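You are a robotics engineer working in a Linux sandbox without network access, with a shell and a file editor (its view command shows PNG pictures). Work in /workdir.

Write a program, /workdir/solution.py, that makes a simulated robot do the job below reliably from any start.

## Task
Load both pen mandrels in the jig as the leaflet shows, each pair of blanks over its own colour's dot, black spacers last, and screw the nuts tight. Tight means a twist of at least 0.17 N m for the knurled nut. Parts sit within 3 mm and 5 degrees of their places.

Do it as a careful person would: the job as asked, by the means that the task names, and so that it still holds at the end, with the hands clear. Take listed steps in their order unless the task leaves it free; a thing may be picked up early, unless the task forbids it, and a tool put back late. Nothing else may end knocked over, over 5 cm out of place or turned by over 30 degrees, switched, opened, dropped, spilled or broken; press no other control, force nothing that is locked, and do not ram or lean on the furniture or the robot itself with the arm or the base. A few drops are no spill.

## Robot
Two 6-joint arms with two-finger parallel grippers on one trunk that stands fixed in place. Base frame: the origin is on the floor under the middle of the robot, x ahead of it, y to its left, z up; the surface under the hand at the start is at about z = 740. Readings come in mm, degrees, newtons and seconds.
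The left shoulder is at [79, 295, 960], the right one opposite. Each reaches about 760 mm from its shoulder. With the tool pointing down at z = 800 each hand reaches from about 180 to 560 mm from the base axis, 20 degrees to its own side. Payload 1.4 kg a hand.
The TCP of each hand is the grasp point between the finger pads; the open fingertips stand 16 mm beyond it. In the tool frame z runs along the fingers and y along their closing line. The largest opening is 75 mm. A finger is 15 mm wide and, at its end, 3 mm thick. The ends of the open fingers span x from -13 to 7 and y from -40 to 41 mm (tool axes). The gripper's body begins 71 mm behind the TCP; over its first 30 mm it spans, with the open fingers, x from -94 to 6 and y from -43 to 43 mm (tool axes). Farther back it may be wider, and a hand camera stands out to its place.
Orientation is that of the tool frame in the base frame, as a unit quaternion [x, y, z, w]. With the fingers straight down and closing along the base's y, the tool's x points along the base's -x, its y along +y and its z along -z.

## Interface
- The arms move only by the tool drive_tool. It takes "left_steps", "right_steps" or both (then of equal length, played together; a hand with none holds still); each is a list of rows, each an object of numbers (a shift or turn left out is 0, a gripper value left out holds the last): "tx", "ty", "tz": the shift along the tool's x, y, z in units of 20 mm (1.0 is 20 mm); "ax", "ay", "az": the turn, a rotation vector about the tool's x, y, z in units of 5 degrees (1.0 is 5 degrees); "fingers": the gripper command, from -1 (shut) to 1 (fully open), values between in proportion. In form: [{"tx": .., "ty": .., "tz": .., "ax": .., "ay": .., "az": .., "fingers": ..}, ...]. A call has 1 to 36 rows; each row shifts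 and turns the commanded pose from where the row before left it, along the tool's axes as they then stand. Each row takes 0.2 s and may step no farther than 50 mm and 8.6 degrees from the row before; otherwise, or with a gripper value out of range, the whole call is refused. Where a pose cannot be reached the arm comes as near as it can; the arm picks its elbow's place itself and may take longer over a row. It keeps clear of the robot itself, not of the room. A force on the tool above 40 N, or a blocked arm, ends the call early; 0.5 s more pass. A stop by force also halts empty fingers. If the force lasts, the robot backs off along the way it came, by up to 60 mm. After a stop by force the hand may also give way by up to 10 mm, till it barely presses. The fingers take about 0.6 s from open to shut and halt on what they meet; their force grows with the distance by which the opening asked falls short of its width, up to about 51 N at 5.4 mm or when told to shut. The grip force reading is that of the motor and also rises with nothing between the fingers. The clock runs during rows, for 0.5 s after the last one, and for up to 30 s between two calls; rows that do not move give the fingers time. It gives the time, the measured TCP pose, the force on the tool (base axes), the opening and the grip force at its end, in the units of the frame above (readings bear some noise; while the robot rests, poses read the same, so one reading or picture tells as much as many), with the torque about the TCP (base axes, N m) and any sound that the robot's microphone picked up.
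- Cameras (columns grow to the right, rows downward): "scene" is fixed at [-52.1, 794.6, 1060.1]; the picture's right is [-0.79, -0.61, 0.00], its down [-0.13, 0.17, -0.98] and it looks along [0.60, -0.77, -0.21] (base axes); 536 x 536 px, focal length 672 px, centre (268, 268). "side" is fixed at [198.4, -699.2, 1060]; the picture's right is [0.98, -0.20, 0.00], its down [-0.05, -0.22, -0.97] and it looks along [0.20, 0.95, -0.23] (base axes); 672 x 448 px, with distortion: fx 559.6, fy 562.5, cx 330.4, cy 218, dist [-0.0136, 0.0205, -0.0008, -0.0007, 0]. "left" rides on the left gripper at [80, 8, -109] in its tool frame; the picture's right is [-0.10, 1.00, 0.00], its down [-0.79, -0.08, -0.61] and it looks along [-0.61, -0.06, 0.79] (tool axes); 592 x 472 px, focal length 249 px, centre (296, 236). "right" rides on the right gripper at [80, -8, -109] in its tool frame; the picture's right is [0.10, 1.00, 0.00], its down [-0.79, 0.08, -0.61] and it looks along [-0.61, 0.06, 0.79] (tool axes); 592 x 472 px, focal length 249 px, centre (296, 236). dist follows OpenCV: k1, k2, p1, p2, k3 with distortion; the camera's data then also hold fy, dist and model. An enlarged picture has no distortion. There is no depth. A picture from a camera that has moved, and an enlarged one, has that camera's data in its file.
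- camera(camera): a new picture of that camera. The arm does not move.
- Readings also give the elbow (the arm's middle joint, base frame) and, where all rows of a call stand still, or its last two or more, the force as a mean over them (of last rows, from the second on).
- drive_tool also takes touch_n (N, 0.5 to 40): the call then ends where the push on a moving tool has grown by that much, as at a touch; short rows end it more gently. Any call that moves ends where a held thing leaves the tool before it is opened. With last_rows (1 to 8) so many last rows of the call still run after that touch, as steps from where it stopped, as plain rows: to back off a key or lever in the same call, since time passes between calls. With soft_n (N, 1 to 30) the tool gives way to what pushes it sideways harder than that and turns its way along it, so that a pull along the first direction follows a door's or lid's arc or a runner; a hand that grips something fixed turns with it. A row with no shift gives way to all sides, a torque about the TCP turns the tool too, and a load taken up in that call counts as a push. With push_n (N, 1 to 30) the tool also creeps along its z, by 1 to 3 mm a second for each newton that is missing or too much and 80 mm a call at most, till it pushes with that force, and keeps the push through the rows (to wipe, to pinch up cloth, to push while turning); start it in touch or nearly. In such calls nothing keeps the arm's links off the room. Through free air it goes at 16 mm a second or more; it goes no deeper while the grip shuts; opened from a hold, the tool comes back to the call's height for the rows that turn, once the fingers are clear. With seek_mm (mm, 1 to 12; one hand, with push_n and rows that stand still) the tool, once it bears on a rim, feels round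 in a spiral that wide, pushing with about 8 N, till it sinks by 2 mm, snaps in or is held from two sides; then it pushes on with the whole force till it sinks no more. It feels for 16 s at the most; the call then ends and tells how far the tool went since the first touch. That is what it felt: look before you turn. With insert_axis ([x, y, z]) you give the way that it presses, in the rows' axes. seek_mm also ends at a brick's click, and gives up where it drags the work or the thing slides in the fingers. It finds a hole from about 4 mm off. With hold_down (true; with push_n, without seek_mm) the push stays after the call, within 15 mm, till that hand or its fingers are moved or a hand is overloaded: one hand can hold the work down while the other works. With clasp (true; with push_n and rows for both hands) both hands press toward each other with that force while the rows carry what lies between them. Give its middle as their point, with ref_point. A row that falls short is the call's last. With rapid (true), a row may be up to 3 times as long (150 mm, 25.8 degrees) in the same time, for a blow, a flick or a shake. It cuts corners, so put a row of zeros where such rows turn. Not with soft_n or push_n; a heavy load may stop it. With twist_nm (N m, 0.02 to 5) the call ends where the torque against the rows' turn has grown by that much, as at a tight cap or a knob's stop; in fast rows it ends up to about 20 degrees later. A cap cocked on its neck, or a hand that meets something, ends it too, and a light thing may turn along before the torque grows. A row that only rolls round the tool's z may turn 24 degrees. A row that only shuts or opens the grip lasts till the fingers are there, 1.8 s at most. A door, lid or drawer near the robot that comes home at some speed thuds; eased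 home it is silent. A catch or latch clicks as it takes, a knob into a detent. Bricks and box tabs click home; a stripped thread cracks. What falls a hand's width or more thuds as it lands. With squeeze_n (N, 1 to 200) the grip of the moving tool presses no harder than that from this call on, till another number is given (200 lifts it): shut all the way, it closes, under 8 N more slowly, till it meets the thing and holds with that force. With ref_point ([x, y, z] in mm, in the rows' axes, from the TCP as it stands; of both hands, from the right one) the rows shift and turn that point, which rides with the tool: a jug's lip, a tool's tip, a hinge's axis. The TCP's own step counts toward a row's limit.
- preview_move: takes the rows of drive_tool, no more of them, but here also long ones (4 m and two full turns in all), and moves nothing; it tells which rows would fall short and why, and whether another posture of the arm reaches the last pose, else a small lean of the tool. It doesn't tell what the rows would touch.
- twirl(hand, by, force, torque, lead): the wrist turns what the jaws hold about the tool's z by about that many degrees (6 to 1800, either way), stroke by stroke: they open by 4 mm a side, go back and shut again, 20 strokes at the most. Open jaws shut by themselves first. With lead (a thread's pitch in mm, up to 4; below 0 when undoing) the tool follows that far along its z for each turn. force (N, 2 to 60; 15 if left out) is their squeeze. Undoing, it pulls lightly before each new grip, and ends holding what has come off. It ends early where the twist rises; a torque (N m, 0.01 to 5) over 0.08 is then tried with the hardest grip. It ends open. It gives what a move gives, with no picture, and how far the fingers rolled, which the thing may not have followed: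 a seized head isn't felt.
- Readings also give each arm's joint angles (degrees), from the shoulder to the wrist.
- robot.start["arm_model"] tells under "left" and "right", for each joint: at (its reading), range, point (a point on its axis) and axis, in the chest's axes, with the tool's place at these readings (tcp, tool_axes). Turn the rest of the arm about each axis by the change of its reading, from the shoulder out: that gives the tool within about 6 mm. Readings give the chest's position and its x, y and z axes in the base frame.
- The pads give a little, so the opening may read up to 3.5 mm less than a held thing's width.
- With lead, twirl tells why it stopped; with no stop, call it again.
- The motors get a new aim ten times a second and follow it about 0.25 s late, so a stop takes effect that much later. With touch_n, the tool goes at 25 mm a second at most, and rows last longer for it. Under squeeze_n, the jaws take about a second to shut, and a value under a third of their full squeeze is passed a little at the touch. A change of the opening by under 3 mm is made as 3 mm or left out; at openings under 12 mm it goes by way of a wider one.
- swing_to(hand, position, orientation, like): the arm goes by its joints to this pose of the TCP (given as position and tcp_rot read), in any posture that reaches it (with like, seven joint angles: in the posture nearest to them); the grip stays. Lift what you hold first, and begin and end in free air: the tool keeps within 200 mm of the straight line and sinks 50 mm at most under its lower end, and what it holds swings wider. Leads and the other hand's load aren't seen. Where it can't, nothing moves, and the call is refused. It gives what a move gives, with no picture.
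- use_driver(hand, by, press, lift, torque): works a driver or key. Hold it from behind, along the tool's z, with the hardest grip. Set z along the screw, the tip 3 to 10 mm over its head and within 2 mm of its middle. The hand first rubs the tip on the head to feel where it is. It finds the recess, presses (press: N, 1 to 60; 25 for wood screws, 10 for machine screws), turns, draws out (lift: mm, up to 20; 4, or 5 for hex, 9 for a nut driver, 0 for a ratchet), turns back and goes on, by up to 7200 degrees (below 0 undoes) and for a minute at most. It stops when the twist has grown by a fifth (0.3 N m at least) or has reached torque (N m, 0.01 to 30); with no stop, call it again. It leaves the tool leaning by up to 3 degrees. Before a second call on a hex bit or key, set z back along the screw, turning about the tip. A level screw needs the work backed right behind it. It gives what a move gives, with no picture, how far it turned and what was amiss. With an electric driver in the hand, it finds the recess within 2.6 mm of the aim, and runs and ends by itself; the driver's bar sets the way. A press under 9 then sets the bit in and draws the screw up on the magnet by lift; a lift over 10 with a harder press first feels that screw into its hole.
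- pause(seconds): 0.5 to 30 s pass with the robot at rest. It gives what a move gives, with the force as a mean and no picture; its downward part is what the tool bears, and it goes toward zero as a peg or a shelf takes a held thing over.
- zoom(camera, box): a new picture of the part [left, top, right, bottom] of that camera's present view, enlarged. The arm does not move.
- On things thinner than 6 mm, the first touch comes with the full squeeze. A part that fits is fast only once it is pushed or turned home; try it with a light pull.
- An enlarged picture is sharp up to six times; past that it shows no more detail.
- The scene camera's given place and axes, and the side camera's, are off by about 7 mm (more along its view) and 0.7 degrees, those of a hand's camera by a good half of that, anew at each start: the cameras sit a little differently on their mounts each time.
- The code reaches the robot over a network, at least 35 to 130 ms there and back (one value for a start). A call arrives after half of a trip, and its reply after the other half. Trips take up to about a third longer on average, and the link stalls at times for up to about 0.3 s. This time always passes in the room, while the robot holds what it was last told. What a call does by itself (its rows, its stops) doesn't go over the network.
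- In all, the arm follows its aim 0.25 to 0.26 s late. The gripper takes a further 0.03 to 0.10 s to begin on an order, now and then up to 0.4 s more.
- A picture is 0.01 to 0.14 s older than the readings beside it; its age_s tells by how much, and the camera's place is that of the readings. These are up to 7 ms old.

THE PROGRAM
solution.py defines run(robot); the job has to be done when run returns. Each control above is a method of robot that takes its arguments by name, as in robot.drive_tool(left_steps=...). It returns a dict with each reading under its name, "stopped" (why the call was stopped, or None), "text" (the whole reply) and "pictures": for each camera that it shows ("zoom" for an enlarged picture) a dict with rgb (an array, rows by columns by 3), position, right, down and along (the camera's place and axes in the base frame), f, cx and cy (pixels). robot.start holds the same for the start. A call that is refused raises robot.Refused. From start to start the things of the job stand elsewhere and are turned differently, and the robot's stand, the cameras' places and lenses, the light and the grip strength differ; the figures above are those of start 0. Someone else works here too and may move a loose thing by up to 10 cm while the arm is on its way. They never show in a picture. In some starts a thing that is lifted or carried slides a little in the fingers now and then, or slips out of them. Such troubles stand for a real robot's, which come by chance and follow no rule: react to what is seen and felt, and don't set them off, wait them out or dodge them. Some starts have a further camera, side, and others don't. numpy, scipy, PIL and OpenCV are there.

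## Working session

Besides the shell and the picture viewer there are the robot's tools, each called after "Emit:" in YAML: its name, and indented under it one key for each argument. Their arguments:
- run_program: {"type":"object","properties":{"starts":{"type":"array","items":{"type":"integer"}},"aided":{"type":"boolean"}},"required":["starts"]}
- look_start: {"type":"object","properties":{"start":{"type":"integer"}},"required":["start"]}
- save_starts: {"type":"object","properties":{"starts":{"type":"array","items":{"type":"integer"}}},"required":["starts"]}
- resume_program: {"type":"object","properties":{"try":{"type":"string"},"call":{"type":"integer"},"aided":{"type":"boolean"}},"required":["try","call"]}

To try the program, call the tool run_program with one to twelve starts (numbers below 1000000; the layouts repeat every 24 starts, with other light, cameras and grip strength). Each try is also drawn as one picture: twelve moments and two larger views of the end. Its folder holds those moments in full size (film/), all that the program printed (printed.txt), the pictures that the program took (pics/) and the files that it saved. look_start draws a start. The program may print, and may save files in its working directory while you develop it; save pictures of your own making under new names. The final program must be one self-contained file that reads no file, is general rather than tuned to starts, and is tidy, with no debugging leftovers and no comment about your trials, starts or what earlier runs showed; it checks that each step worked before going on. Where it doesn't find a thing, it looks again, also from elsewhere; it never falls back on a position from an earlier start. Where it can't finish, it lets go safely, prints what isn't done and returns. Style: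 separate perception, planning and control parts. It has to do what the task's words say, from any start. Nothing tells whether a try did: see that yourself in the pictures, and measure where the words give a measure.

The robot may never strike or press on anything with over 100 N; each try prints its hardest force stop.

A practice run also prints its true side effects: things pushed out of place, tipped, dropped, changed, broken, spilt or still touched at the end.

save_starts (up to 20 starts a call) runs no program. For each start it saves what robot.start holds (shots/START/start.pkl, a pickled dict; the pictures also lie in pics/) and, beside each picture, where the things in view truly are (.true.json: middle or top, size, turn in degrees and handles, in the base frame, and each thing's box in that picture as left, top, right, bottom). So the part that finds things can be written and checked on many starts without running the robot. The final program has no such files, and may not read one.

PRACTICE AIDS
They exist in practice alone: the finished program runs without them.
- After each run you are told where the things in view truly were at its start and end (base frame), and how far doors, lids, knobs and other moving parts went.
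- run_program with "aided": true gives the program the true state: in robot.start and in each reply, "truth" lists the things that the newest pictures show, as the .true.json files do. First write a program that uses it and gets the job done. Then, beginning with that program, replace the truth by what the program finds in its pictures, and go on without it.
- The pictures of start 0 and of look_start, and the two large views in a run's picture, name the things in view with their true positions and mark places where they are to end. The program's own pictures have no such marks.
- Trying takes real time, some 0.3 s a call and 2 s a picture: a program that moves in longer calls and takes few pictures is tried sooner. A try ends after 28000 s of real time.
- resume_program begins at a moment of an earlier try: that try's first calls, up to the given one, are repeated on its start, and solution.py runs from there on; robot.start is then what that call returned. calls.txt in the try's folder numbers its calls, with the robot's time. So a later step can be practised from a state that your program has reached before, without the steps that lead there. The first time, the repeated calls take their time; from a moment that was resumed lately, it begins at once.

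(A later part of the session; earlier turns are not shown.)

```bash
cd /workdir; cat src/a_base.py src/c_calibration.py
```

```text
"""Load two pen mandrels in their jig and screw the nuts tight.

Lengths are in mm and angles in degrees, in the robot's base frame.  The file has four parts:
perception, the arms' calibration, planning and control, followed by the job itself.
"""
from contextlib import suppress
from copy import copy
from dataclasses import dataclass, field, replace
from functools import cached_property, partial
from itertools import combinations, product

import cv2
import numpy as np
from scipy.sparse.csgraph import dijkstra
from scipy.spatial.transform import Rotation

# ======================================================================================
# Dimensions of the kit and of the hand
# ======================================================================================

TABLE = 740.0
AREA = ((190.0, 760.0), (-680.0, 680.0))                         # the table within the arms' reach
UP = np.array([0.0, 0.0, 1.0])

PARTS = {"steel": (6.5, 11.0), "brass": (8.0, 12.0), "spacer": (7.5, 16.0), "nut": (12.5, 11.0),
         "yellow": (9.5, 50.0), "purple": (9.5, 50.0)}           # half width and height
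BLANKS = ("yellow", "purple")
COUNTS = {"mandrel": 2, "steel": 4, "brass": 2, "spacer": 2, "nut": 2, "yellow": 2, "purple": 2}
ORDER = ("mandrel", "steel", "blank", "brass", "blank", "steel", "spacer", "nut")
WEIGHTS = {"steel": 0.08, "brass": 0.16, "spacer": 0.1, "nut": 0.4, "yellow": 0.2, "purple": 0.2, "mandrel": 2.0}
CHAMFERS = {"steel": 0.45, "brass": 0.5, "spacer": 0.5, "nut": 0.9}
BLANK_CHAMFERS = (1.1, 0.6)                              # along it, and round its ends
BORE, BORE_MOUTH = 3.3, 4.15

JIG_HEIGHT, JIG_HALF, JIG_FOOT = 67.0, (33.0, 85.0), (47.0, 99.0)
SOCKET_OFFSET, SOCKET_MOUTH, DOT_OFFSET, DOT_RADIUS = 55.0, 13.3, 23.5, 6.5
RACK_HEIGHT, RACK_HALF, RACK_FOOT, RACK_PITCH = 56.0, (56.0, 23.0), (80.0, 36.0), 68.0
FOOT_HEIGHT, RACK_SEAT = 8.0, 11.0
SOCKET_DEPTH, HEX_TURN = 10.0, 0.0

MANDREL, SHANK, COLLAR_TOP, FIRST_SEAT = 240.0, 46.0, 72.0, 73.5   # measured from its lower end
THREAD, PITCH, NUT_START = 16.0, 1.0, 228.5
ROD_RADIUS, COLLAR_FLAT, SHANK_RADIUS, SHANK_END = 3.1, 11.0, 8.75, 7.7

HEIGHTS = {"jig": JIG_HEIGHT, "rack": RACK_HEIGHT, "socket": 0.0, "mandrel": MANDREL,
           **{kind: height for kind, (_, height) in PARTS.items()}}

FULL_GAP = 75.0


class Trouble(Exception):
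    """A step did not work."""


class Unseen(Trouble):
    """A look did not show what it should."""


class Slid(Unseen):
    """A mandrel has slid through the fingers."""


class Barred(Trouble):
    """An arm finds no way to a pose."""


class Stopped(Trouble):
    """The robot ended a move early."""


class Retry(Trouble):
    """A step did not work, but the map is still right."""


class Hopeless(Exception):
    """The job can't be finished."""


# ======================================================================================
# Geometry
# ======================================================================================

def unit(v):
    return v / (np.linalg.norm(v, axis=-1, keepdims=True) + 1e-12)


def turned(vector):
    """Matrices of rotation vectors that are given in degrees."""
    vector = np.asarray(vector, float)
    flat = Rotation.from_rotvec(np.radians(vector.reshape(-1, 3))).as_matrix()
    return flat.reshape(vector.shape + (3,))


def turn_of(matrix):
    """Rotation vectors, in degrees, of matrices."""
    flat = Rotation.from_matrix(matrix.reshape(-1, 3, 3)).as_rotvec(degrees=True)
    return flat.reshape(matrix.shape[:-1])


def yawed(angle):
    return turned(np.multiply.outer(angle, UP))


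def heading(angle):
    return yawed(angle)[..., 0]


def bearing(v):
    return np.degrees(np.arctan2(v[..., 1], v[..., 0]))


def wrap(angle, period=360.0):
    return (angle + period / 2) % period - period / 2


def evenly(limit, step):
    """Values from -limit to limit, about step apart, with zero among them."""
    count = int(limit / step + 0.5)
    return np.arange(-count, count + 1) * limit / max(count, 1)


def level_distance(a, b):
    return np.linalg.norm((np.asarray(a) - b)[..., :2], axis=-1)


def tool_axes(azimuth, tilt, spin=0.0):
    """The tool leaning by tilt from straight down toward azimuth, then rolled by spin."""
    return (yawed(azimuth) @ turned(np.multiply.outer(180.0 - np.asarray(tilt), [0, 1, 0]))
            @ yawed(spin))


def pose_of(place, axes):
    """Homogeneous matrices of places and axes."""
    place, axes = np.asarray(place, float), np.asarray(axes, float)
    pose = np.zeros(np.broadcast_shapes(place.shape[:-1], axes.shape[:-2]) + (4, 4))
    pose[..., :3, :3], pose[..., :3, 3], pose[..., 3, 3] = axes, place, 1.0
    return pose


def shifted(pose, shift):
    return pose_of(pose[..., :3, 3] + shift, pose[..., :3, :3])


def swung(pose, centre, angles):
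    """A pose turned about the upright through centre, rising and sinking as on the thread."""
    return pose_of(centre + np.multiply.outer(angles, UP) * PITCH / 360, yawed(angles)) @ shifted(pose, -centre)


def carried(pose, points):
    """Points given in a pose's own axes, in the frame of that pose."""
    return points @ np.swapaxes(pose[..., :3, :3], -1, -2) + pose[..., None, :3, 3]


def difference(goal, pose):
    """The shift and the turn that take pose to goal."""
    turn = turn_of(goal[..., :3, :3] @ np.swapaxes(pose[..., :3, :3], -1, -2))
    return np.concatenate([goal[..., :3, 3] - pose[..., :3, 3], turn], -1)


@dataclass(eq=False)
class Body:
    """A rigid thing; `at` is the middle of its lower face."""
    kind: str
    at: np.ndarray
    axes: np.ndarray = field(default_factory=lambda: np.eye(3))
    score: float = 0.0
    colours: tuple = ()
    feature: object = None                               # the piece of it that is looked for, if not all
    pivot: float = None                                  # the height of that piece

    def point(self, local):
        return self.at + np.asarray(local, float) @ self.axes.T

    def local(self, point):
        return (point - self.at) @ self.axes

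    @property
    def yaw(self):
        return bearing(self.axes[:, 0])

    @property
    def lying(self):
        return abs(self.axes[2, 2]) < 0.5

    @property
    def height(self):
        return HEIGHTS[self.kind]

    @property
    def middle(self):
        return self.point([0, 0, self.height / 2 if self.pivot is None else self.pivot])

    @property
    def top(self):
        return self.point([0, 0, self.height])

    @property
    def pose(self):
        return pose_of(self.at, self.axes)

    def moved(self, shift, turn=(0, 0, 0)):
        """A copy that is shifted, and turned about its middle."""
        turn = turned(turn)
        return replace(self, at=self.middle + shift + turn @ (self.at - self.middle), axes=turn @ self.axes)

    def flipped(self):
        """A copy of a lying body that is turned end for end."""
        return self.moved(0.0, 180 * UP)

    def posed(self, pose):
        return replace(self, at=pose[:3, 3].copy(), axes=pose[:3, :3].copy())

# ======================================================================================
# Calibration: where the arms truly are, from what their cameras see
# ======================================================================================

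JOINTS = [0, 1, 3, 4, 5, 6]
LINK_MASSES = np.array([0.0, 1.3, 1.0, 0.4, 0.4, 0.7])
TURN_WEIGHT = np.array([1, 1, 1, 3.5, 3.5, 3.5])        # weighs mm against degrees
FINGERTIP = np.array([5.0, 39.0, 14.0])                 # as the camera sees it, in the open hand

# An arm's errors: joint offsets, sag per N m, gear play, the pose of its foot and of its camera.
OFFSET, SAG, PLAY, FOOT, MOUNT = (slice(6 * k, 6 * k + 6) for k in range(5))
USUAL_ERRORS = np.array([0, 0, 0, 0, 0, 0,
                         0, 0.04, 0, 0.28, 0.6, 0,
                         -0.15, -0.04, 0, -0.03, -0.07, -0.05,
                         0, 0, 0, 0, -0.8, 0,
                         0, 0, 0, 0, 0, 0])
ERROR_SPREAD = np.array([0.8, 0.8, 1, 3, 2.5, 3.5,
                         0.001, 0.03, 0.12, 0.3, 0.5, 0.1,
                         0.02, 0.03, 0.03, 0.04, 0.04, 0.04,
                         3, 3, 5, 0.4, 0.6, 0.3,
                         3.5, 3.5, 3.5, 0.3, 0.3, 0.3])


class Chain:
    """An arm's kinematics, as its motors read it and as it truly stands."""

    def __init__(self, start, side):
        model = start["arm_model"][side]
        chest = pose_of(start["chest position"], np.transpose(start["chest axes"]))
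        self.zero, limits, points, hinges = (np.array(model[key], float)[JOINTS]
                                             for key in ("at", "range", "point", "axis"))
        self.limits = limits + [4, -4]
        self.limits[2, 0] = 24                           # keeps the elbow bent
        self.points, self.hinges = carried(chest, points), unit(hinges @ chest[:3, :3].T)
        self.tool = chest @ pose_of(model["tcp"], turned(turn_of(np.transpose(model["tool_axes"]))))
        self.lens = View(start["pictures"][side])
        self.read_mount = np.linalg.inv(self.tool) @ self.lens.pose
        self.twists = np.zeros((6, 4, 4))
        self.twists[:, :3, :3] = np.cross(np.eye(3), self.hinges[:, None])
        self.twists[:, :3, 3] = np.cross(self.points, self.hinges)
        p = self.points
        self.mass_points = np.array([p[0], (p[1] + p[2]) / 2, (p[2] + p[3]) / 2, p[4], p[5],
                                     carried(self.tool, np.array([[-35.0, 0, -100]]))[0]])
        self.errors = USUAL_ERRORS.copy()

    def read_links(self, joints):
        """How each link has moved from where the arm's model gives it."""
        angle = np.radians(joints - self.zero)[..., None, None]
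        links = np.eye(4) + np.sin(angle) * self.twists + (1 - np.cos(angle)) * (self.twists @ self.twists)
        for i in range(1, 6):
            links[..., i, :, :] = links[..., i - 1, :, :] @ links[..., i, :, :]
        return links

    @staticmethod
    def riding(links, points, weight=1.0):
        """One point on each link, or with weight 0 one direction."""
        return (links[..., :3, :3] @ points[..., None])[..., 0] + weight * links[..., :3, 3]

    def loads(self, joints):
        """The torque of the arm's weight on each joint."""
        links = self.read_links(joints)
        outward = np.triu(np.ones((6, 6))) * LINK_MASSES
        moments = (outward @ self.riding(links, self.mass_points)
                   - outward.sum(1)[:, None] * self.riding(links, self.points))
        return (np.cross(moments, -9.81e-3 * UP) * self.riding(links, self.hinges, 0)).sum(-1)

    def links(self, joints, play=0.0, errors=None):
        errors = self.errors if errors is None else errors
        true = joints + errors[..., OFFSET] + errors[..., SAG] * self.loads(joints) + errors[..., PLAY] * play
        lean = turned(errors[..., FOOT][..., 3:])
        foot = pose_of(errors[..., FOOT][..., :3] + self.points[0] - lean @ self.points[0], lean)
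        return foot[..., None, :, :] @ self.read_links(true)

    def read_pose(self, joints):
        return self.read_links(joints)[..., 5, :, :] @ self.tool

    def pose(self, joints, play=0.0, errors=None):
        return self.links(joints, play, errors)[..., 5, :, :] @ self.tool

    def mount(self, errors=None):
        shift, turn = np.split((self.errors if errors is None else errors)[..., MOUNT], 2, -1)
        return self.read_mount @ pose_of(shift, turned(turn))

    def jacobian(self, links, point=(0, 0, 0)):
        """Shift of a point of the tool, and its turn, for a degree of each joint."""
        hinges = self.riding(links, self.hinges, 0)
        arms = carried(links[..., 5, :, :] @ self.tool, np.array([point], float)) - self.riding(links, self.points)
        return np.swapaxes(np.concatenate([np.radians(np.cross(hinges, arms)), hinges], -1), -1, -2)

    def solve(self, goals, near=None, rounds=14):
        """Joint readings that put the true tool at the goals, and which of them get there."""
        joints = np.zeros(goals.shape[:-2] + (6,)) + (self.guess(goals) if near is None else near)
        limits = np.minimum(self.limits[:, 0], joints), np.maximum(self.limits[:, 1], joints)
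        for _ in range(rounds):
            links = self.links(joints)
            miss = difference(goals, links[..., 5, :, :] @ self.tool) * TURN_WEIGHT
            if np.abs(miss).max() < 0.01:
                break
            slope = self.jacobian(links) * TURN_WEIGHT[:, None]
            across = np.swapaxes(slope, -1, -2)
            step = np.linalg.solve(across @ slope + 0.01 * np.eye(6), across @ miss[..., None])[..., 0]
            step /= np.maximum(1, np.abs(step).max(-1, keepdims=True) / 25)
            joints = np.clip(joints + step, *limits)
        return joints, np.abs(miss).max(-1) < 0.2

    def guess(self, goals):
        wrists = carried(goals, np.array([[-43.0, 0, -165]]))[..., 0, :]
        swing = wrap(bearing(wrists - self.points[0]) - bearing(self.points[3] - self.points[0]))
        joints = np.zeros(swing.shape + (6,)) + [0, 25, 95, 20, 90, 0]
        joints[..., 0] = self.zero[0] + swing * self.hinges[0, 2]
        return joints

    def joints_at(self, pose, joints, trust):
        """Joint readings, made finer by a read pose whose six figures are good to trust."""
        slope = self.jacobian(self.read_links(joints)) / np.c_[trust]
        miss = difference(pose, self.read_pose(joints)) / trust
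        return joints + np.linalg.solve(slope.T @ slope + np.eye(6) / 0.1 ** 2, slope.T @ miss)


@dataclass(eq=False)
class Shot:
    """A wide view from a hand, with the parts found in it as (kind, pixel, score, yaw)."""
    chain: Chain
    joints: np.ndarray
    play: np.ndarray
    view: View
    sightings: list

    def place_camera(self):
        self.view.pose = self.chain.pose(self.joints, self.play) @ self.chain.mount()

    def part(self, index):
        kind, pixel, score, yaw = self.sightings[index]
        half = PARTS[kind][1] / 2
        return Body(kind, self.view.at_height(pixel, TABLE + half) - half * UP, yawed(yaw), score)


def align(shot, known):
    """Turn a shot's camera so that the parts it sees fall on those known before."""
    seen = [shot.part(i) for i in range(len(shot.sightings))]
    if not seen or not known:
        return
    rays, goals = (unit(np.array([part.middle for part in parts]) - shot.view.eye) for parts in (seen, known))
    alike = np.array([[a.kind == b.kind for b in known] for a in seen])
    turns = np.stack(np.meshgrid(*[np.arange(-10.0, 10.1)] * 3), -1).reshape(-1, 3)
    apart = 2 - 2 * (rays @ np.swapaxes(turned(turns), 1, 2)) @ goals.T
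    merit = (alike * np.exp(-apart / np.radians(1.6) ** 2)).max(2).sum(1) - (turns ** 2).sum(1) / 150
    if merit.max() > 1.8:
        shot.view.pose = pose_of(shot.view.eye, turned(turns[merit.argmax()]) @ shot.view.axes)


def gather(shots, tolerance):
    """Group the sightings by the part that they show: (part, [(shot, index), ...])."""
    groups = []
    for shot in shots:
        for index in range(len(shot.sightings)):
            part = shot.part(index)
            apart = [level_distance(part.at, other.at) if other.kind == part.kind and members[-1][0] is not shot
                     else np.inf for other, members in groups]
            if min(apart, default=np.inf) < tolerance:
                other, members = groups[int(np.argmin(apart))]
                members.append((shot, index))
                other.at = other.at + (part.at - other.at) / len(members)
                other.score += part.score
            else:
                groups.append((part, [(shot, index)]))
    return groups


def adjust(chains, shots, groups, fingertips):
    """Fit the arms' errors to the sightings; returns the median miss in pixels."""
    groups = [group for group in groups if len(group[1]) > 1]
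    seen = [(shots.index(shot), k, *shot.sightings[i][1]) for k, (_, members) in enumerate(groups)
            for shot, i in members]
    seen = np.array(seen).reshape(-1, 4)
    which, mark = seen[:, :2].astype(int).T
    size = len(USUAL_ERRORS)
    middles = [part.middle for part, _ in groups]
    usual = np.concatenate([USUAL_ERRORS] * len(chains) + middles)
    spread = np.concatenate([ERROR_SPREAD] * len(chains) + [[50, 50, 0.2]] * len(groups))
    values = np.concatenate([chain.errors for chain in chains] + middles)

    def pixels(cameras, points, view):
        local = ((points - cameras[..., :3, 3])[..., None, :] @ cameras[..., :3, :3])[..., 0, :]
        return view.centre + view.focal * local[..., :2] / local[..., 2:]

    def misses(trials):
        points, found = trials[:, size * len(chains):].reshape(len(trials), -1, 3), []
        for k, chain in enumerate(chains):
            own = [i for i, shot in enumerate(shots) if shot.chain is chain]
            if not own:
                continue
            errors, view, rows = trials[:, None, size * k:size * (k + 1)], shots[own[0]].view, np.isin(which, own)
            joints, play = np.array([shots[i].joints for i in own]), np.array([shots[i].play for i in own])
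            cameras = (chain.pose(joints, play, errors) @ chain.mount(errors))[:, np.searchsorted(own, which[rows])]
            found.append(pixels(cameras, points[:, mark[rows]], view) - seen[rows, 2:])
            if fingertips.get(chain) is not None:
                found.append(pixels(chain.mount(errors), FINGERTIP * [[1, -1, 1], [1, 1, 1]], view)
                             - fingertips[chain])
        return np.concatenate(found, 1)

    miss = np.zeros((0, 2))
    for scale in (40, 20, 8, 4, 2, 2):
        trials = misses(values + np.vstack([np.zeros(len(values)), np.diag(spread * 1e-3)]))
        miss, slope = trials[0], (trials[1:] - trials[0]).reshape(len(values), -1) * 1e3
        trust = np.repeat(1 / (1 + (miss ** 2).sum(1) / scale ** 2), 2)
        values = values - spread * np.linalg.solve((slope * trust) @ slope.T + np.eye(len(values)),
                                                   (slope * trust) @ miss.ravel() + (values - usual) / spread)
    for k, chain in enumerate(chains):
        chain.errors = values[size * k:size * (k + 1)]
    for shot in shots:
        shot.place_camera()
    return float(np.median(np.linalg.norm(miss, axis=1))) if len(miss) else np.inf
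```

```bash
cd /workdir; sed -n 1,420p src/b_perception.py
```

```text
# ======================================================================================
# Perception
# ======================================================================================

def sample(image, pixels):
    """The image's values at any array of pixel places; zero outside of it."""
    flat = pixels.reshape(-1, 2).astype(np.float32)
    count = len(flat)
    width = max(1, min(count, 4096))
    padded = np.zeros((count + -count % width, 2), np.float32)
    padded[:count] = flat
    values = cv2.remap(image, padded.reshape(-1, width, 2), None, cv2.INTER_LINEAR)
    return values.reshape(len(padded), -1)[:count].reshape(pixels.shape[:-1] + image.shape[2:])


class Edges:
    """Strength and direction of the colour edges in an image."""

    def __init__(self, rgb, mask):
        self.colour = cv2.GaussianBlur(np.log(rgb.astype(np.float32) + 20), (0, 0), 1.0)
        across = cv2.Sobel(self.colour, -1, 1, 0, scale=1 / 8)
        down = cv2.Sobel(self.colour, -1, 0, 1, scale=1 / 8)
        add = np.ones((1, 3), np.float32)
        xx, yy, xy = (cv2.transform(p, add) for p in (across * across, down * down, across * down))
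        self.tensor = np.dstack([xx, yy, xy])
        self.noise = float(max(6 * np.median((xx + yy)[::5, ::5]), 2e-4))
        self.direction = np.dstack([xx - yy, 2 * xy]) / (xx + yy + self.noise)[..., None]
        if mask is not None:
            self.direction[mask > 0] = 0

    def agreement(self, pixels, normals):
        """Near 1 where an edge runs across the normal, near 0 on plain or jumbled ground."""
        seen, x, y = sample(self.direction, pixels), normals[..., 0], normals[..., 1]
        return seen[..., 0] * (x * x - y * y) + seen[..., 1] * 2 * x * y

    def nearest(self, pixels, normals, reach):
        """How far along each normal the next edge lies, and how clear it is."""
        steps = np.arange(-reach, reach + 0.01, 0.5)
        tensor = sample(self.tensor, pixels[:, None] + normals[:, None] * steps[:, None])
        x, y = normals[:, :1], normals[:, 1:]
        slope = np.sqrt(np.maximum(0, tensor[..., 0] * x * x + tensor[..., 1] * y * y
                                   + 2 * tensor[..., 2] * x * y))
        peaks = np.zeros_like(slope)
        inner = slope[:, 1:-1]
        peaks[:, 1:-1] = inner * ((inner >= slope[:, :-2]) & (inner > slope[:, 2:]))
        merit = peaks / (peaks + 2 * self.noise ** 0.5) * np.exp(-0.85 * (steps / reach) ** 2)
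        best, rows = np.clip(merit.argmax(1), 1, len(steps) - 2), np.arange(len(pixels))
        a, b, c = (slope[rows, best + k] for k in (-1, 0, 1))
        between = np.clip(0.5 * (a - c) / np.minimum(a - 2 * b + c, -1e-9), -1, 1)
        power = peaks[rows, best] ** 2
        return steps[best] + 0.5 * between, power / (power + self.noise)


class View:
    """A picture with the pose of its camera; `mask` is set where the hand hides the scene."""

    def __init__(self, picture):
        self.rgb = np.asarray(picture["rgb"])
        self.focal = picture["f"]
        self.centre = np.array([picture["cx"], picture["cy"]]) - 0.5
        self.pose = pose_of(picture["position"],
                            turned(turn_of(np.c_[picture["right"], picture["down"], picture["along"]])))
        self.mask = None

    eye = property(lambda self: self.pose[:3, 3])
    axes = property(lambda self: self.pose[:3, :3])
    size = property(lambda self: np.array(self.rgb.shape[1::-1]))

    @cached_property
    def edges(self):
        return Edges(self.rgb, self.mask)

    def forget(self):
        self.__dict__.pop("edges", None)

    def cut(self, points, border=25):
        """The part of the view round these points; None if few of them are in it."""
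        shown = self.shows(points)
        if shown.mean() < 0.3:
            return None
        pixels = self.project(points[shown])
        low = np.maximum(pixels.min(0) - border, 0).astype(int)
        window = tuple(slice(low[k], int(pixels[:, k].max() + border)) for k in (1, 0))
        part = copy(self)
        part.forget()
        part.rgb, part.centre = self.rgb[window], self.centre - low
        part.mask = None if self.mask is None else self.mask[window].copy()
        return part

    def reduced(self, share):
        """The same view with fewer pixels."""
        small, size = copy(self), np.round(self.size * share).astype(int)
        small.forget()
        small.rgb = cv2.resize(self.rgb, size, interpolation=cv2.INTER_AREA)
        small.mask = None if self.mask is None else cv2.resize(self.mask, size, interpolation=cv2.INTER_AREA)
        small.focal, small.centre = self.focal * size[0] / self.size[0], (self.centre + 0.5) * size / self.size - 0.5
        return small

    def hide(self, points):
        """Mask what lies behind the hull of these points."""
        if self.mask is None:
            self.mask = np.zeros(self.rgb.shape[:2], np.uint8)
        if self.depth(points).min() > 10:
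            cv2.fillConvexPoly(self.mask, cv2.convexHull(self.project(points).astype(np.int32)), 255)

    def depth(self, points):
        return (points - self.eye) @ self.axes[:, 2]

    def project(self, points):
        local = (points - self.eye) @ self.axes
        return self.centre + self.focal * local[..., :2] / np.maximum(local[..., 2:], 1.0)

    def ray(self, pixels):
        slope = (np.asarray(pixels, float) - self.centre) / self.focal
        return np.concatenate([slope, np.ones_like(slope[..., :1])], -1) @ self.axes.T

    def at_height(self, pixels, height):
        ray = self.ray(pixels)
        return self.eye + ray * (height - self.eye[2]) / np.minimum(ray[..., 2:], -1e-3)

    def open_at(self, pixels):
        inside = ((pixels > 2) & (pixels < self.size - 3)).all(-1)
        return inside if self.mask is None else inside & (sample(self.mask, pixels) == 0)

    def shows(self, points):
        return self.open_at(self.project(points)) & (self.depth(points) > 20)

    def trace(self, points, tangents):
        """Pixels and normals of a contour."""
        pixels = self.project(points)
        along = unit(self.project(points + 0.05 * tangents) - pixels)
        return pixels, np.stack([-along[..., 1], along[..., 0]], -1)


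# ---- Contours: points with tangents in a thing's own axes, as seen from an eye ---------

def arc(radius, height, count, middle=0.0, half=180.0, centre=(0.0, 0.0)):
    angle = np.radians(middle + half * (2 * (np.arange(count) + 0.5) / count - 1))
    cos, sin = np.cos(angle), np.sin(angle)
    return np.c_[centre[0] + radius * cos, centre[1] + radius * sin, np.full(count, height),
                 -sin, cos, np.zeros(count)]


def line(start, end, count):
    start, way = np.array(start, float), np.subtract(end, start)
    share = (np.arange(count)[:, None] + 0.5) / count
    return np.c_[start + way * share, np.tile(unit(way), (count, 1))]


def flanks(radius, low, high, eye, count):
    """The two lines that bound a cylinder."""
    half = np.arccos(min(1.0, radius / np.hypot(*eye[:2])))
    angles = np.arctan2(eye[1], eye[0]) + np.array([-half, half])
    return [line([x, y, low], [x, y, high], count)
            for x, y in zip(radius * np.cos(angles), radius * np.sin(angles))]


def polygon(flat, sides, centre=(0.0, 0.0)):
    """Corners of a regular polygon that has a side facing along y."""
    angle = np.pi / 2 + (np.arange(sides) + 0.5) * 2 * np.pi / sides
    return centre + np.c_[np.cos(angle), np.sin(angle)] * flat / np.cos(np.pi / sides)


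def prism(corners, low, high, eye, count, upright, rounding=0.0):
    """The visible rims and the bounding edges of a prism."""
    following = np.roll(corners, -1, 0)
    way = following - corners
    facing = (eye[0] - corners[:, 0]) * way[:, 1] - (eye[1] - corners[:, 1]) * way[:, 0] > 0
    lines = []
    for i, (a, b) in enumerate(zip(corners, following)):
        lines += [line([*a, z], [*b, z], count)
                  for z, exposed in ((high, eye[2] > high), (low, eye[2] < low))
                  if exposed or facing[i]]
        if facing[i] != facing[i - 1]:
            a = a - rounding * unit(a)
            lines.append(line([*a, low], [*a, high], upright))
    return lines


def rims(profile, eye, count):
    """The edges of a turned shape that face the eye; its profile runs outward, up and inward."""
    faces, lines = unit(np.diff(profile, axis=0)), []
    for corner, pair in zip(profile[1:], zip(faces, faces[1:])):
        ring = arc(*corner, count)
        sight = unit(eye - ring[:, :3])
        outward = sight[:, 0] * ring[:, 4] - sight[:, 1] * ring[:, 3]
        lines.append(ring[np.maximum(*[rise * outward - run * sight[:, 2] for run, rise in pair]) > 0.03])
    return lines


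def outer_lines(profile, eye, count):
    """The lines that bound a slender turned shape on both sides."""
    side = unit(np.cross(UP, eye))
    return [line(sign * r * side + low * UP, sign * s * side + high * UP, count)
            for (r, low), (s, high) in zip(profile, profile[1:]) for sign in (-1, 1)]


def outline(corners, eye, spacing):
    """The lines that bound a convex shape."""
    rays = corners - eye
    ahead = unit(rays.mean(0))
    flat = rays @ np.linalg.svd(ahead[None])[2][1:].T / (rays @ ahead)[:, None]
    ring = corners[cv2.convexHull(flat.astype(np.float32), returnPoints=False).ravel()]
    counts = (np.linalg.norm(np.roll(ring, -1, 0) - ring, axis=1) / spacing).astype(int)
    return [line(a, b, count) for a, b, count in zip(ring, np.roll(ring, -1, 0), counts) if count > 1]


def part_contour(kind, eye, detail):
    radius, height = PARTS[kind]
    toward = bearing(eye)
    if kind in BLANKS and detail > 2:
        side, end = BLANK_CHAMFERS
        section = np.array([(x * a, y * b) for x, y in product((1, -1), repeat=2)
                            for a, b in ((radius, radius - side), (radius - side, radius))])
        lines = outline(np.vstack([np.c_[section * (1 - inset / radius), np.full(8, z)] for inset, z
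                                   in ((end, 0), (0, end), (0, height - end), (end, height))]), eye, 1.3)
    elif kind in BLANKS:
        lines = prism(polygon(radius, 4), 0.1, height - 0.1, eye, 4 * detail, 9 * detail, 0.4)
    elif detail > 2:
        inner, low, high = radius - CHAMFERS[kind], CHAMFERS[kind], height - CHAMFERS[kind]
        lines = flanks(radius, low, high, eye, 4 * detail) + rims(
            [(0, 0), (inner, 0), (radius, low), (radius, high), (inner, height), (0, height)], eye, 16 * detail)
    else:
        half = np.degrees(np.arccos(min(1.0, radius / np.hypot(*eye[:2]))))
        lines = flanks(radius, 0.5, height - 0.5, eye, 4 * detail)
        for z, exposed in ((height - 0.15, eye[2] > height), (0.15, eye[2] < 0)):
            lines.append(arc(radius - 0.15, z, 20 * detail) if exposed
                         else arc(radius - 0.15, z, 10 * detail, toward, half))
    for z, inward in ((height, -0.85), (0.0, 0.85)):
        steepness = (z - eye[2]) * np.sign(inward) / np.hypot(*eye[:2])
        if steepness > 0.04 and detail == 1:
            lines.append(arc((BORE + BORE_MOUTH) / 2, z + inward / 2, 8))
        elif steepness > 0.04:
            lines += [arc(BORE_MOUTH, z, 6 * detail)] + [arc(BORE, z + inward, 3 * detail, toward + 180, 70)] * int(steepness > 0.2)
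    return lines


def tip_contour(eye, detail, bare):
    """The upper end of a mandrel, down to the height bare."""
    shoulder = MANDREL - THREAD
    thread = [(3.0 if k % 2 else 2.47, MANDREL - 1.1 - k * PITCH / 2) for k in range(28, -1, -1)]
    lines = outer_lines(thread, eye, 1) + outer_lines([thread[-1], (1.92, MANDREL)], eye, detail)
    lines += rims([thread[-1], (1.92, MANDREL), (0, MANDREL)], eye, 6 * detail)
    lines.append(arc(ROD_RADIUS, shoulder, 5 * detail, bearing(eye), 70))
    if bare < shoulder - 3:
        lines += flanks(ROD_RADIUS, bare, shoulder, eye, int((shoulder - bare) * detail / 3))
    return lines


def raised_contour(eye, detail, kind, low):
    """A part that sits on a mandrel from the height low on."""
    return [edge + np.r_[low * UP, 0, 0, 0] for edge in part_contour(kind, eye - low * UP, detail)]


def collar_contour(eye, detail, sunk=0.0):
    """A mandrel's hexagon, less what is sunk in a socket, with a piece of its rod."""
    corners, lines = polygon(COLLAR_FLAT, 6), flanks(ROD_RADIUS, COLLAR_TOP + 2, COLLAR_TOP + 24, eye, 5 * detail)
    lines += [edge for edge in prism(corners, SHANK + 0.5 + sunk, COLLAR_TOP - 2, eye, 2 * detail, 6 * detail)
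              if not sunk or edge[-1, 2] > SHANK + 1 + sunk]
    return lines + [edge for edge in prism(corners * 0.84, COLLAR_TOP - 0.1, COLLAR_TOP, eye, 2 * detail, 1)
                    if len(edge) > 1 and edge[0, 2] > COLLAR_TOP - 0.05]


def shank_contour(eye, detail):
    """A mandrel's hexagon and the taper under it."""
    return (collar_contour(eye, detail) + [arc(SHANK_END, 0.3, 6 * detail, bearing(eye), 80)]
            + outer_lines([(SHANK_END, 1), (SHANK_RADIUS - 0.1, SHANK - 5)], eye, 10 * detail))


def rod_contour(eye, detail, low):
    """A piece of a mandrel's bare rod, as long as its hexagon."""
    return flanks(ROD_RADIUS, low, low + COLLAR_TOP - SHANK, eye, 10 * detail)


def socket_contour(eye, detail):
    """The chamfered mouth of a socket, with its dot."""
    lines = [arc(DOT_RADIUS, 0, 10 * detail, centre=(-DOT_OFFSET, 0))]
    for flat, z in ((SOCKET_MOUTH, 0.0), (SOCKET_MOUTH - 2, -2.0)):
        corners = polygon(flat, 6)
        lines += [line([*a, z], [*b, z], 3 * detail) for a, b in zip(corners, np.roll(corners, -1, 0))
                  if z == 0 or unit(a + b) @ unit(eye[:2]) < -0.3]
    return lines


def jig_contour(eye, detail):
    x, y = JIG_HALF
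    z = JIG_HEIGHT - 0.8
    lines = [line([s * x, 4 - y, z], [s * x, y - 4, z], 12 * detail) for s in (-1, 1)]
    for side in (-1, 1):
        lines.append(line([4 - x, side * y, z], [x - 4, side * y, z], 6 * detail))
        lines.append(arc(DOT_RADIUS, JIG_HEIGHT, 12 * detail, centre=(-DOT_OFFSET, side * SOCKET_OFFSET)))
        corners = polygon(SOCKET_MOUTH, 6, np.array([0, side * SOCKET_OFFSET]))
        lines += [line([*a, JIG_HEIGHT], [*b, JIG_HEIGHT], 2 * detail)
                  for a, b in zip(corners, np.roll(corners, -1, 0))]
    return lines


def whole(body, eye, detail):
    if body.kind == "jig":
        return jig_contour(eye, detail)
    if body.kind == "socket":
        return socket_contour(eye, detail)
    if body.kind == "mandrel":
        return flanks(ROD_RADIUS, COLLAR_TOP + 3, MANDREL - THREAD, eye, 12 * detail)
    return part_contour(body.kind, eye, detail)


def contour(body, eye, detail=1):
    """Points and tangents, in the base frame, of the edges that a body shows to an eye."""
    eye = body.local(eye)
    lines = np.vstack(body.feature(eye, detail) if body.feature else whole(body, eye, detail))
    return body.point(lines[:, :3]), lines[:, 3:] @ body.axes.T


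def collar_of(mandrel, sunk=0.0):
    return replace(mandrel, feature=partial(collar_contour, sunk=sunk), pivot=60.0)


def shank_of(mandrel):
    return replace(mandrel, feature=shank_contour, pivot=45.0)


# ---- Matching contours with pictures ---------------------------------------------------

def match(body, view, detail=1, least=0.6):
    """How well the picture shows the body's contour; None if too little of it is in view."""
    points, tangents = contour(body, view.eye, detail)
    shown = view.shows(points)
    if shown.mean() < least:
        return None
    return float(view.edges.agreement(*view.trace(points, tangents))[shown].mean())


def fit(body, views, spread, reaches=(4, 3, 2, 2), detail=2):
    """Move a body so that its contour lies on the edges in the views.

    spread tells how far the pose may be off: three shifts and three turns about its middle.
    """
    spread = np.maximum(np.array(spread, float), 1e-4)
    moved = np.zeros(6)
    for reach in reaches:
        slopes, gaps, weights = [np.zeros((0, 6))], [[]], [[]]
        for view in views:
            points, tangents = contour(body, view.eye, detail)
            shown = view.shows(points)
            if shown.sum() < 6:
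                continue
            points = points[shown]
            pixels, normals = view.trace(points, tangents[shown])
            gap, weight = view.edges.nearest(pixels, normals, reach)
            local = (points - view.eye) @ view.axes
            inward = -(normals * local[:, :2]).sum(1) / local[:, 2]
            shift = (np.c_[normals, inward] * view.focal / local[:, 2:]) @ view.axes.T
            slopes.append(np.c_[shift, np.radians(np.cross(points - body.middle, shift))])
            gaps.append(gap)
            weights.append(weight)
        slope, gap, weight = np.vstack(slopes), np.concatenate(gaps), np.concatenate(weights)
        step = np.zeros(6)
        for scale in (reach, reach / 2, reach / 3, reach / 3):
            trust = 0.3 * weight / (1 + ((gap - slope @ step) / scale) ** 2)
            step = np.linalg.solve((slope.T * trust) @ slope + np.diag(spread ** -2.0),
                                   (slope.T * trust) @ gap - moved / spread ** 2)
        moved += step
        body = body.moved(step[:3], step[3:])
    return body


def slide(body, view, radius, scales=(1.0,), turns=((0, 0, 0),), detail=1):
    """Search radius pixels round the body's place in one view; scales move it along the line of sight."""
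    steps = np.arange(-int(radius), int(radius) + 1)
    shifts = np.stack(np.meshgrid(steps, steps), -1).reshape(-1, 2).astype(np.float32)
    middle = view.project(body.middle)
    best = replace(body, score=-1.0)
    for turn in turns:
        trial = body.moved(0.0, turn)
        pixels, normals = view.trace(*contour(trial, view.eye, detail))
        for scale in scales:
            tried = (middle + (pixels - middle) * scale).astype(np.float32) + shifts[:, None]
            scores = view.edges.agreement(tried, normals.astype(np.float32)).mean(1)
            k = scores.argmax()
            if scores[k] > best.score:
                place = view.eye + view.ray(middle + shifts[k]) * view.depth(body.middle) / scale
                best = replace(trial.moved(place - body.middle), score=float(scores[k]))
    return best


def locate(body, view, radius, turning=(0, 0, 0), farther=0.03, tipping=0.0):
    """Find a body in a close view: within radius mm, a turn either way and a share of its distance."""
    depth, turning = view.depth(body.middle), np.array(turning, float)
    turns = np.outer(evenly(np.linalg.norm(turning), 3.0), unit(turning))
    thread = body.kind == "mandrel" and (body.pivot or 0) > MANDREL - THREAD
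    coarse = view.reduced(min(1.0, (6.0 if thread else 2.5) * depth / view.focal))
    rough = slide(body, coarse, radius * coarse.focal / depth, 1 + evenly(farther, 0.015 if thread else 0.03), turns, 2)
    spread = [3, 3, 3, *np.maximum(np.abs(turning) / 2, [tipping, tipping, 0])]
    first = fit(rough, [coarse], spread, (2, 2), 2)
    ray = (first.middle - view.eye) / view.depth(first.middle)
    starts = [first] + [first.moved(view.eye + ray * (depth + change) - first.middle) for change in (-2.5, 0, 2.5)]
    sides, rise = ((-0.4, 0.4), PITCH) if thread else ((0.0,), 0.5)
    best = replace(first, score=-1.0)
    for _ in range(4):                                   # a fit may lock onto a chamfer, or a thread's wrong turn
        found = [fit(start, [view], spread, (3, 2, 2) if thread else (4, 3, 2, 2), 3) for start in starts]
        for trial in found:
            trial.score = match(trial, view, 3, 0.5) or 0.0
        before, best = best.score, max(found + [best], key=lambda trial: trial.score)
        if best.score < before + 0.015:
            break
        starts = [best.moved(view.axes @ [side, up * rise, 0] + ray * change) for side, up, change
                  in product(sides, (-1, 0, 1), (-2.2, 2.2) if thread else (-2.5, 0, 2.5))]
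    return best


def find_collar(mandrel, pinch, hinge, view, holds, swings):
    """A held mandrel that may have slid through the pinch, and swung about the hinge through it."""
    coarse, tried = view.reduced(min(1.0, 2.5 * view.depth(pinch) / view.focal)), []

    def merit(trial):
        return trial.score - 0.012 * np.linalg.norm(turn_of(trial.axes @ mandrel.axes.T))

    for held_at, swing in product(holds, swings):
```

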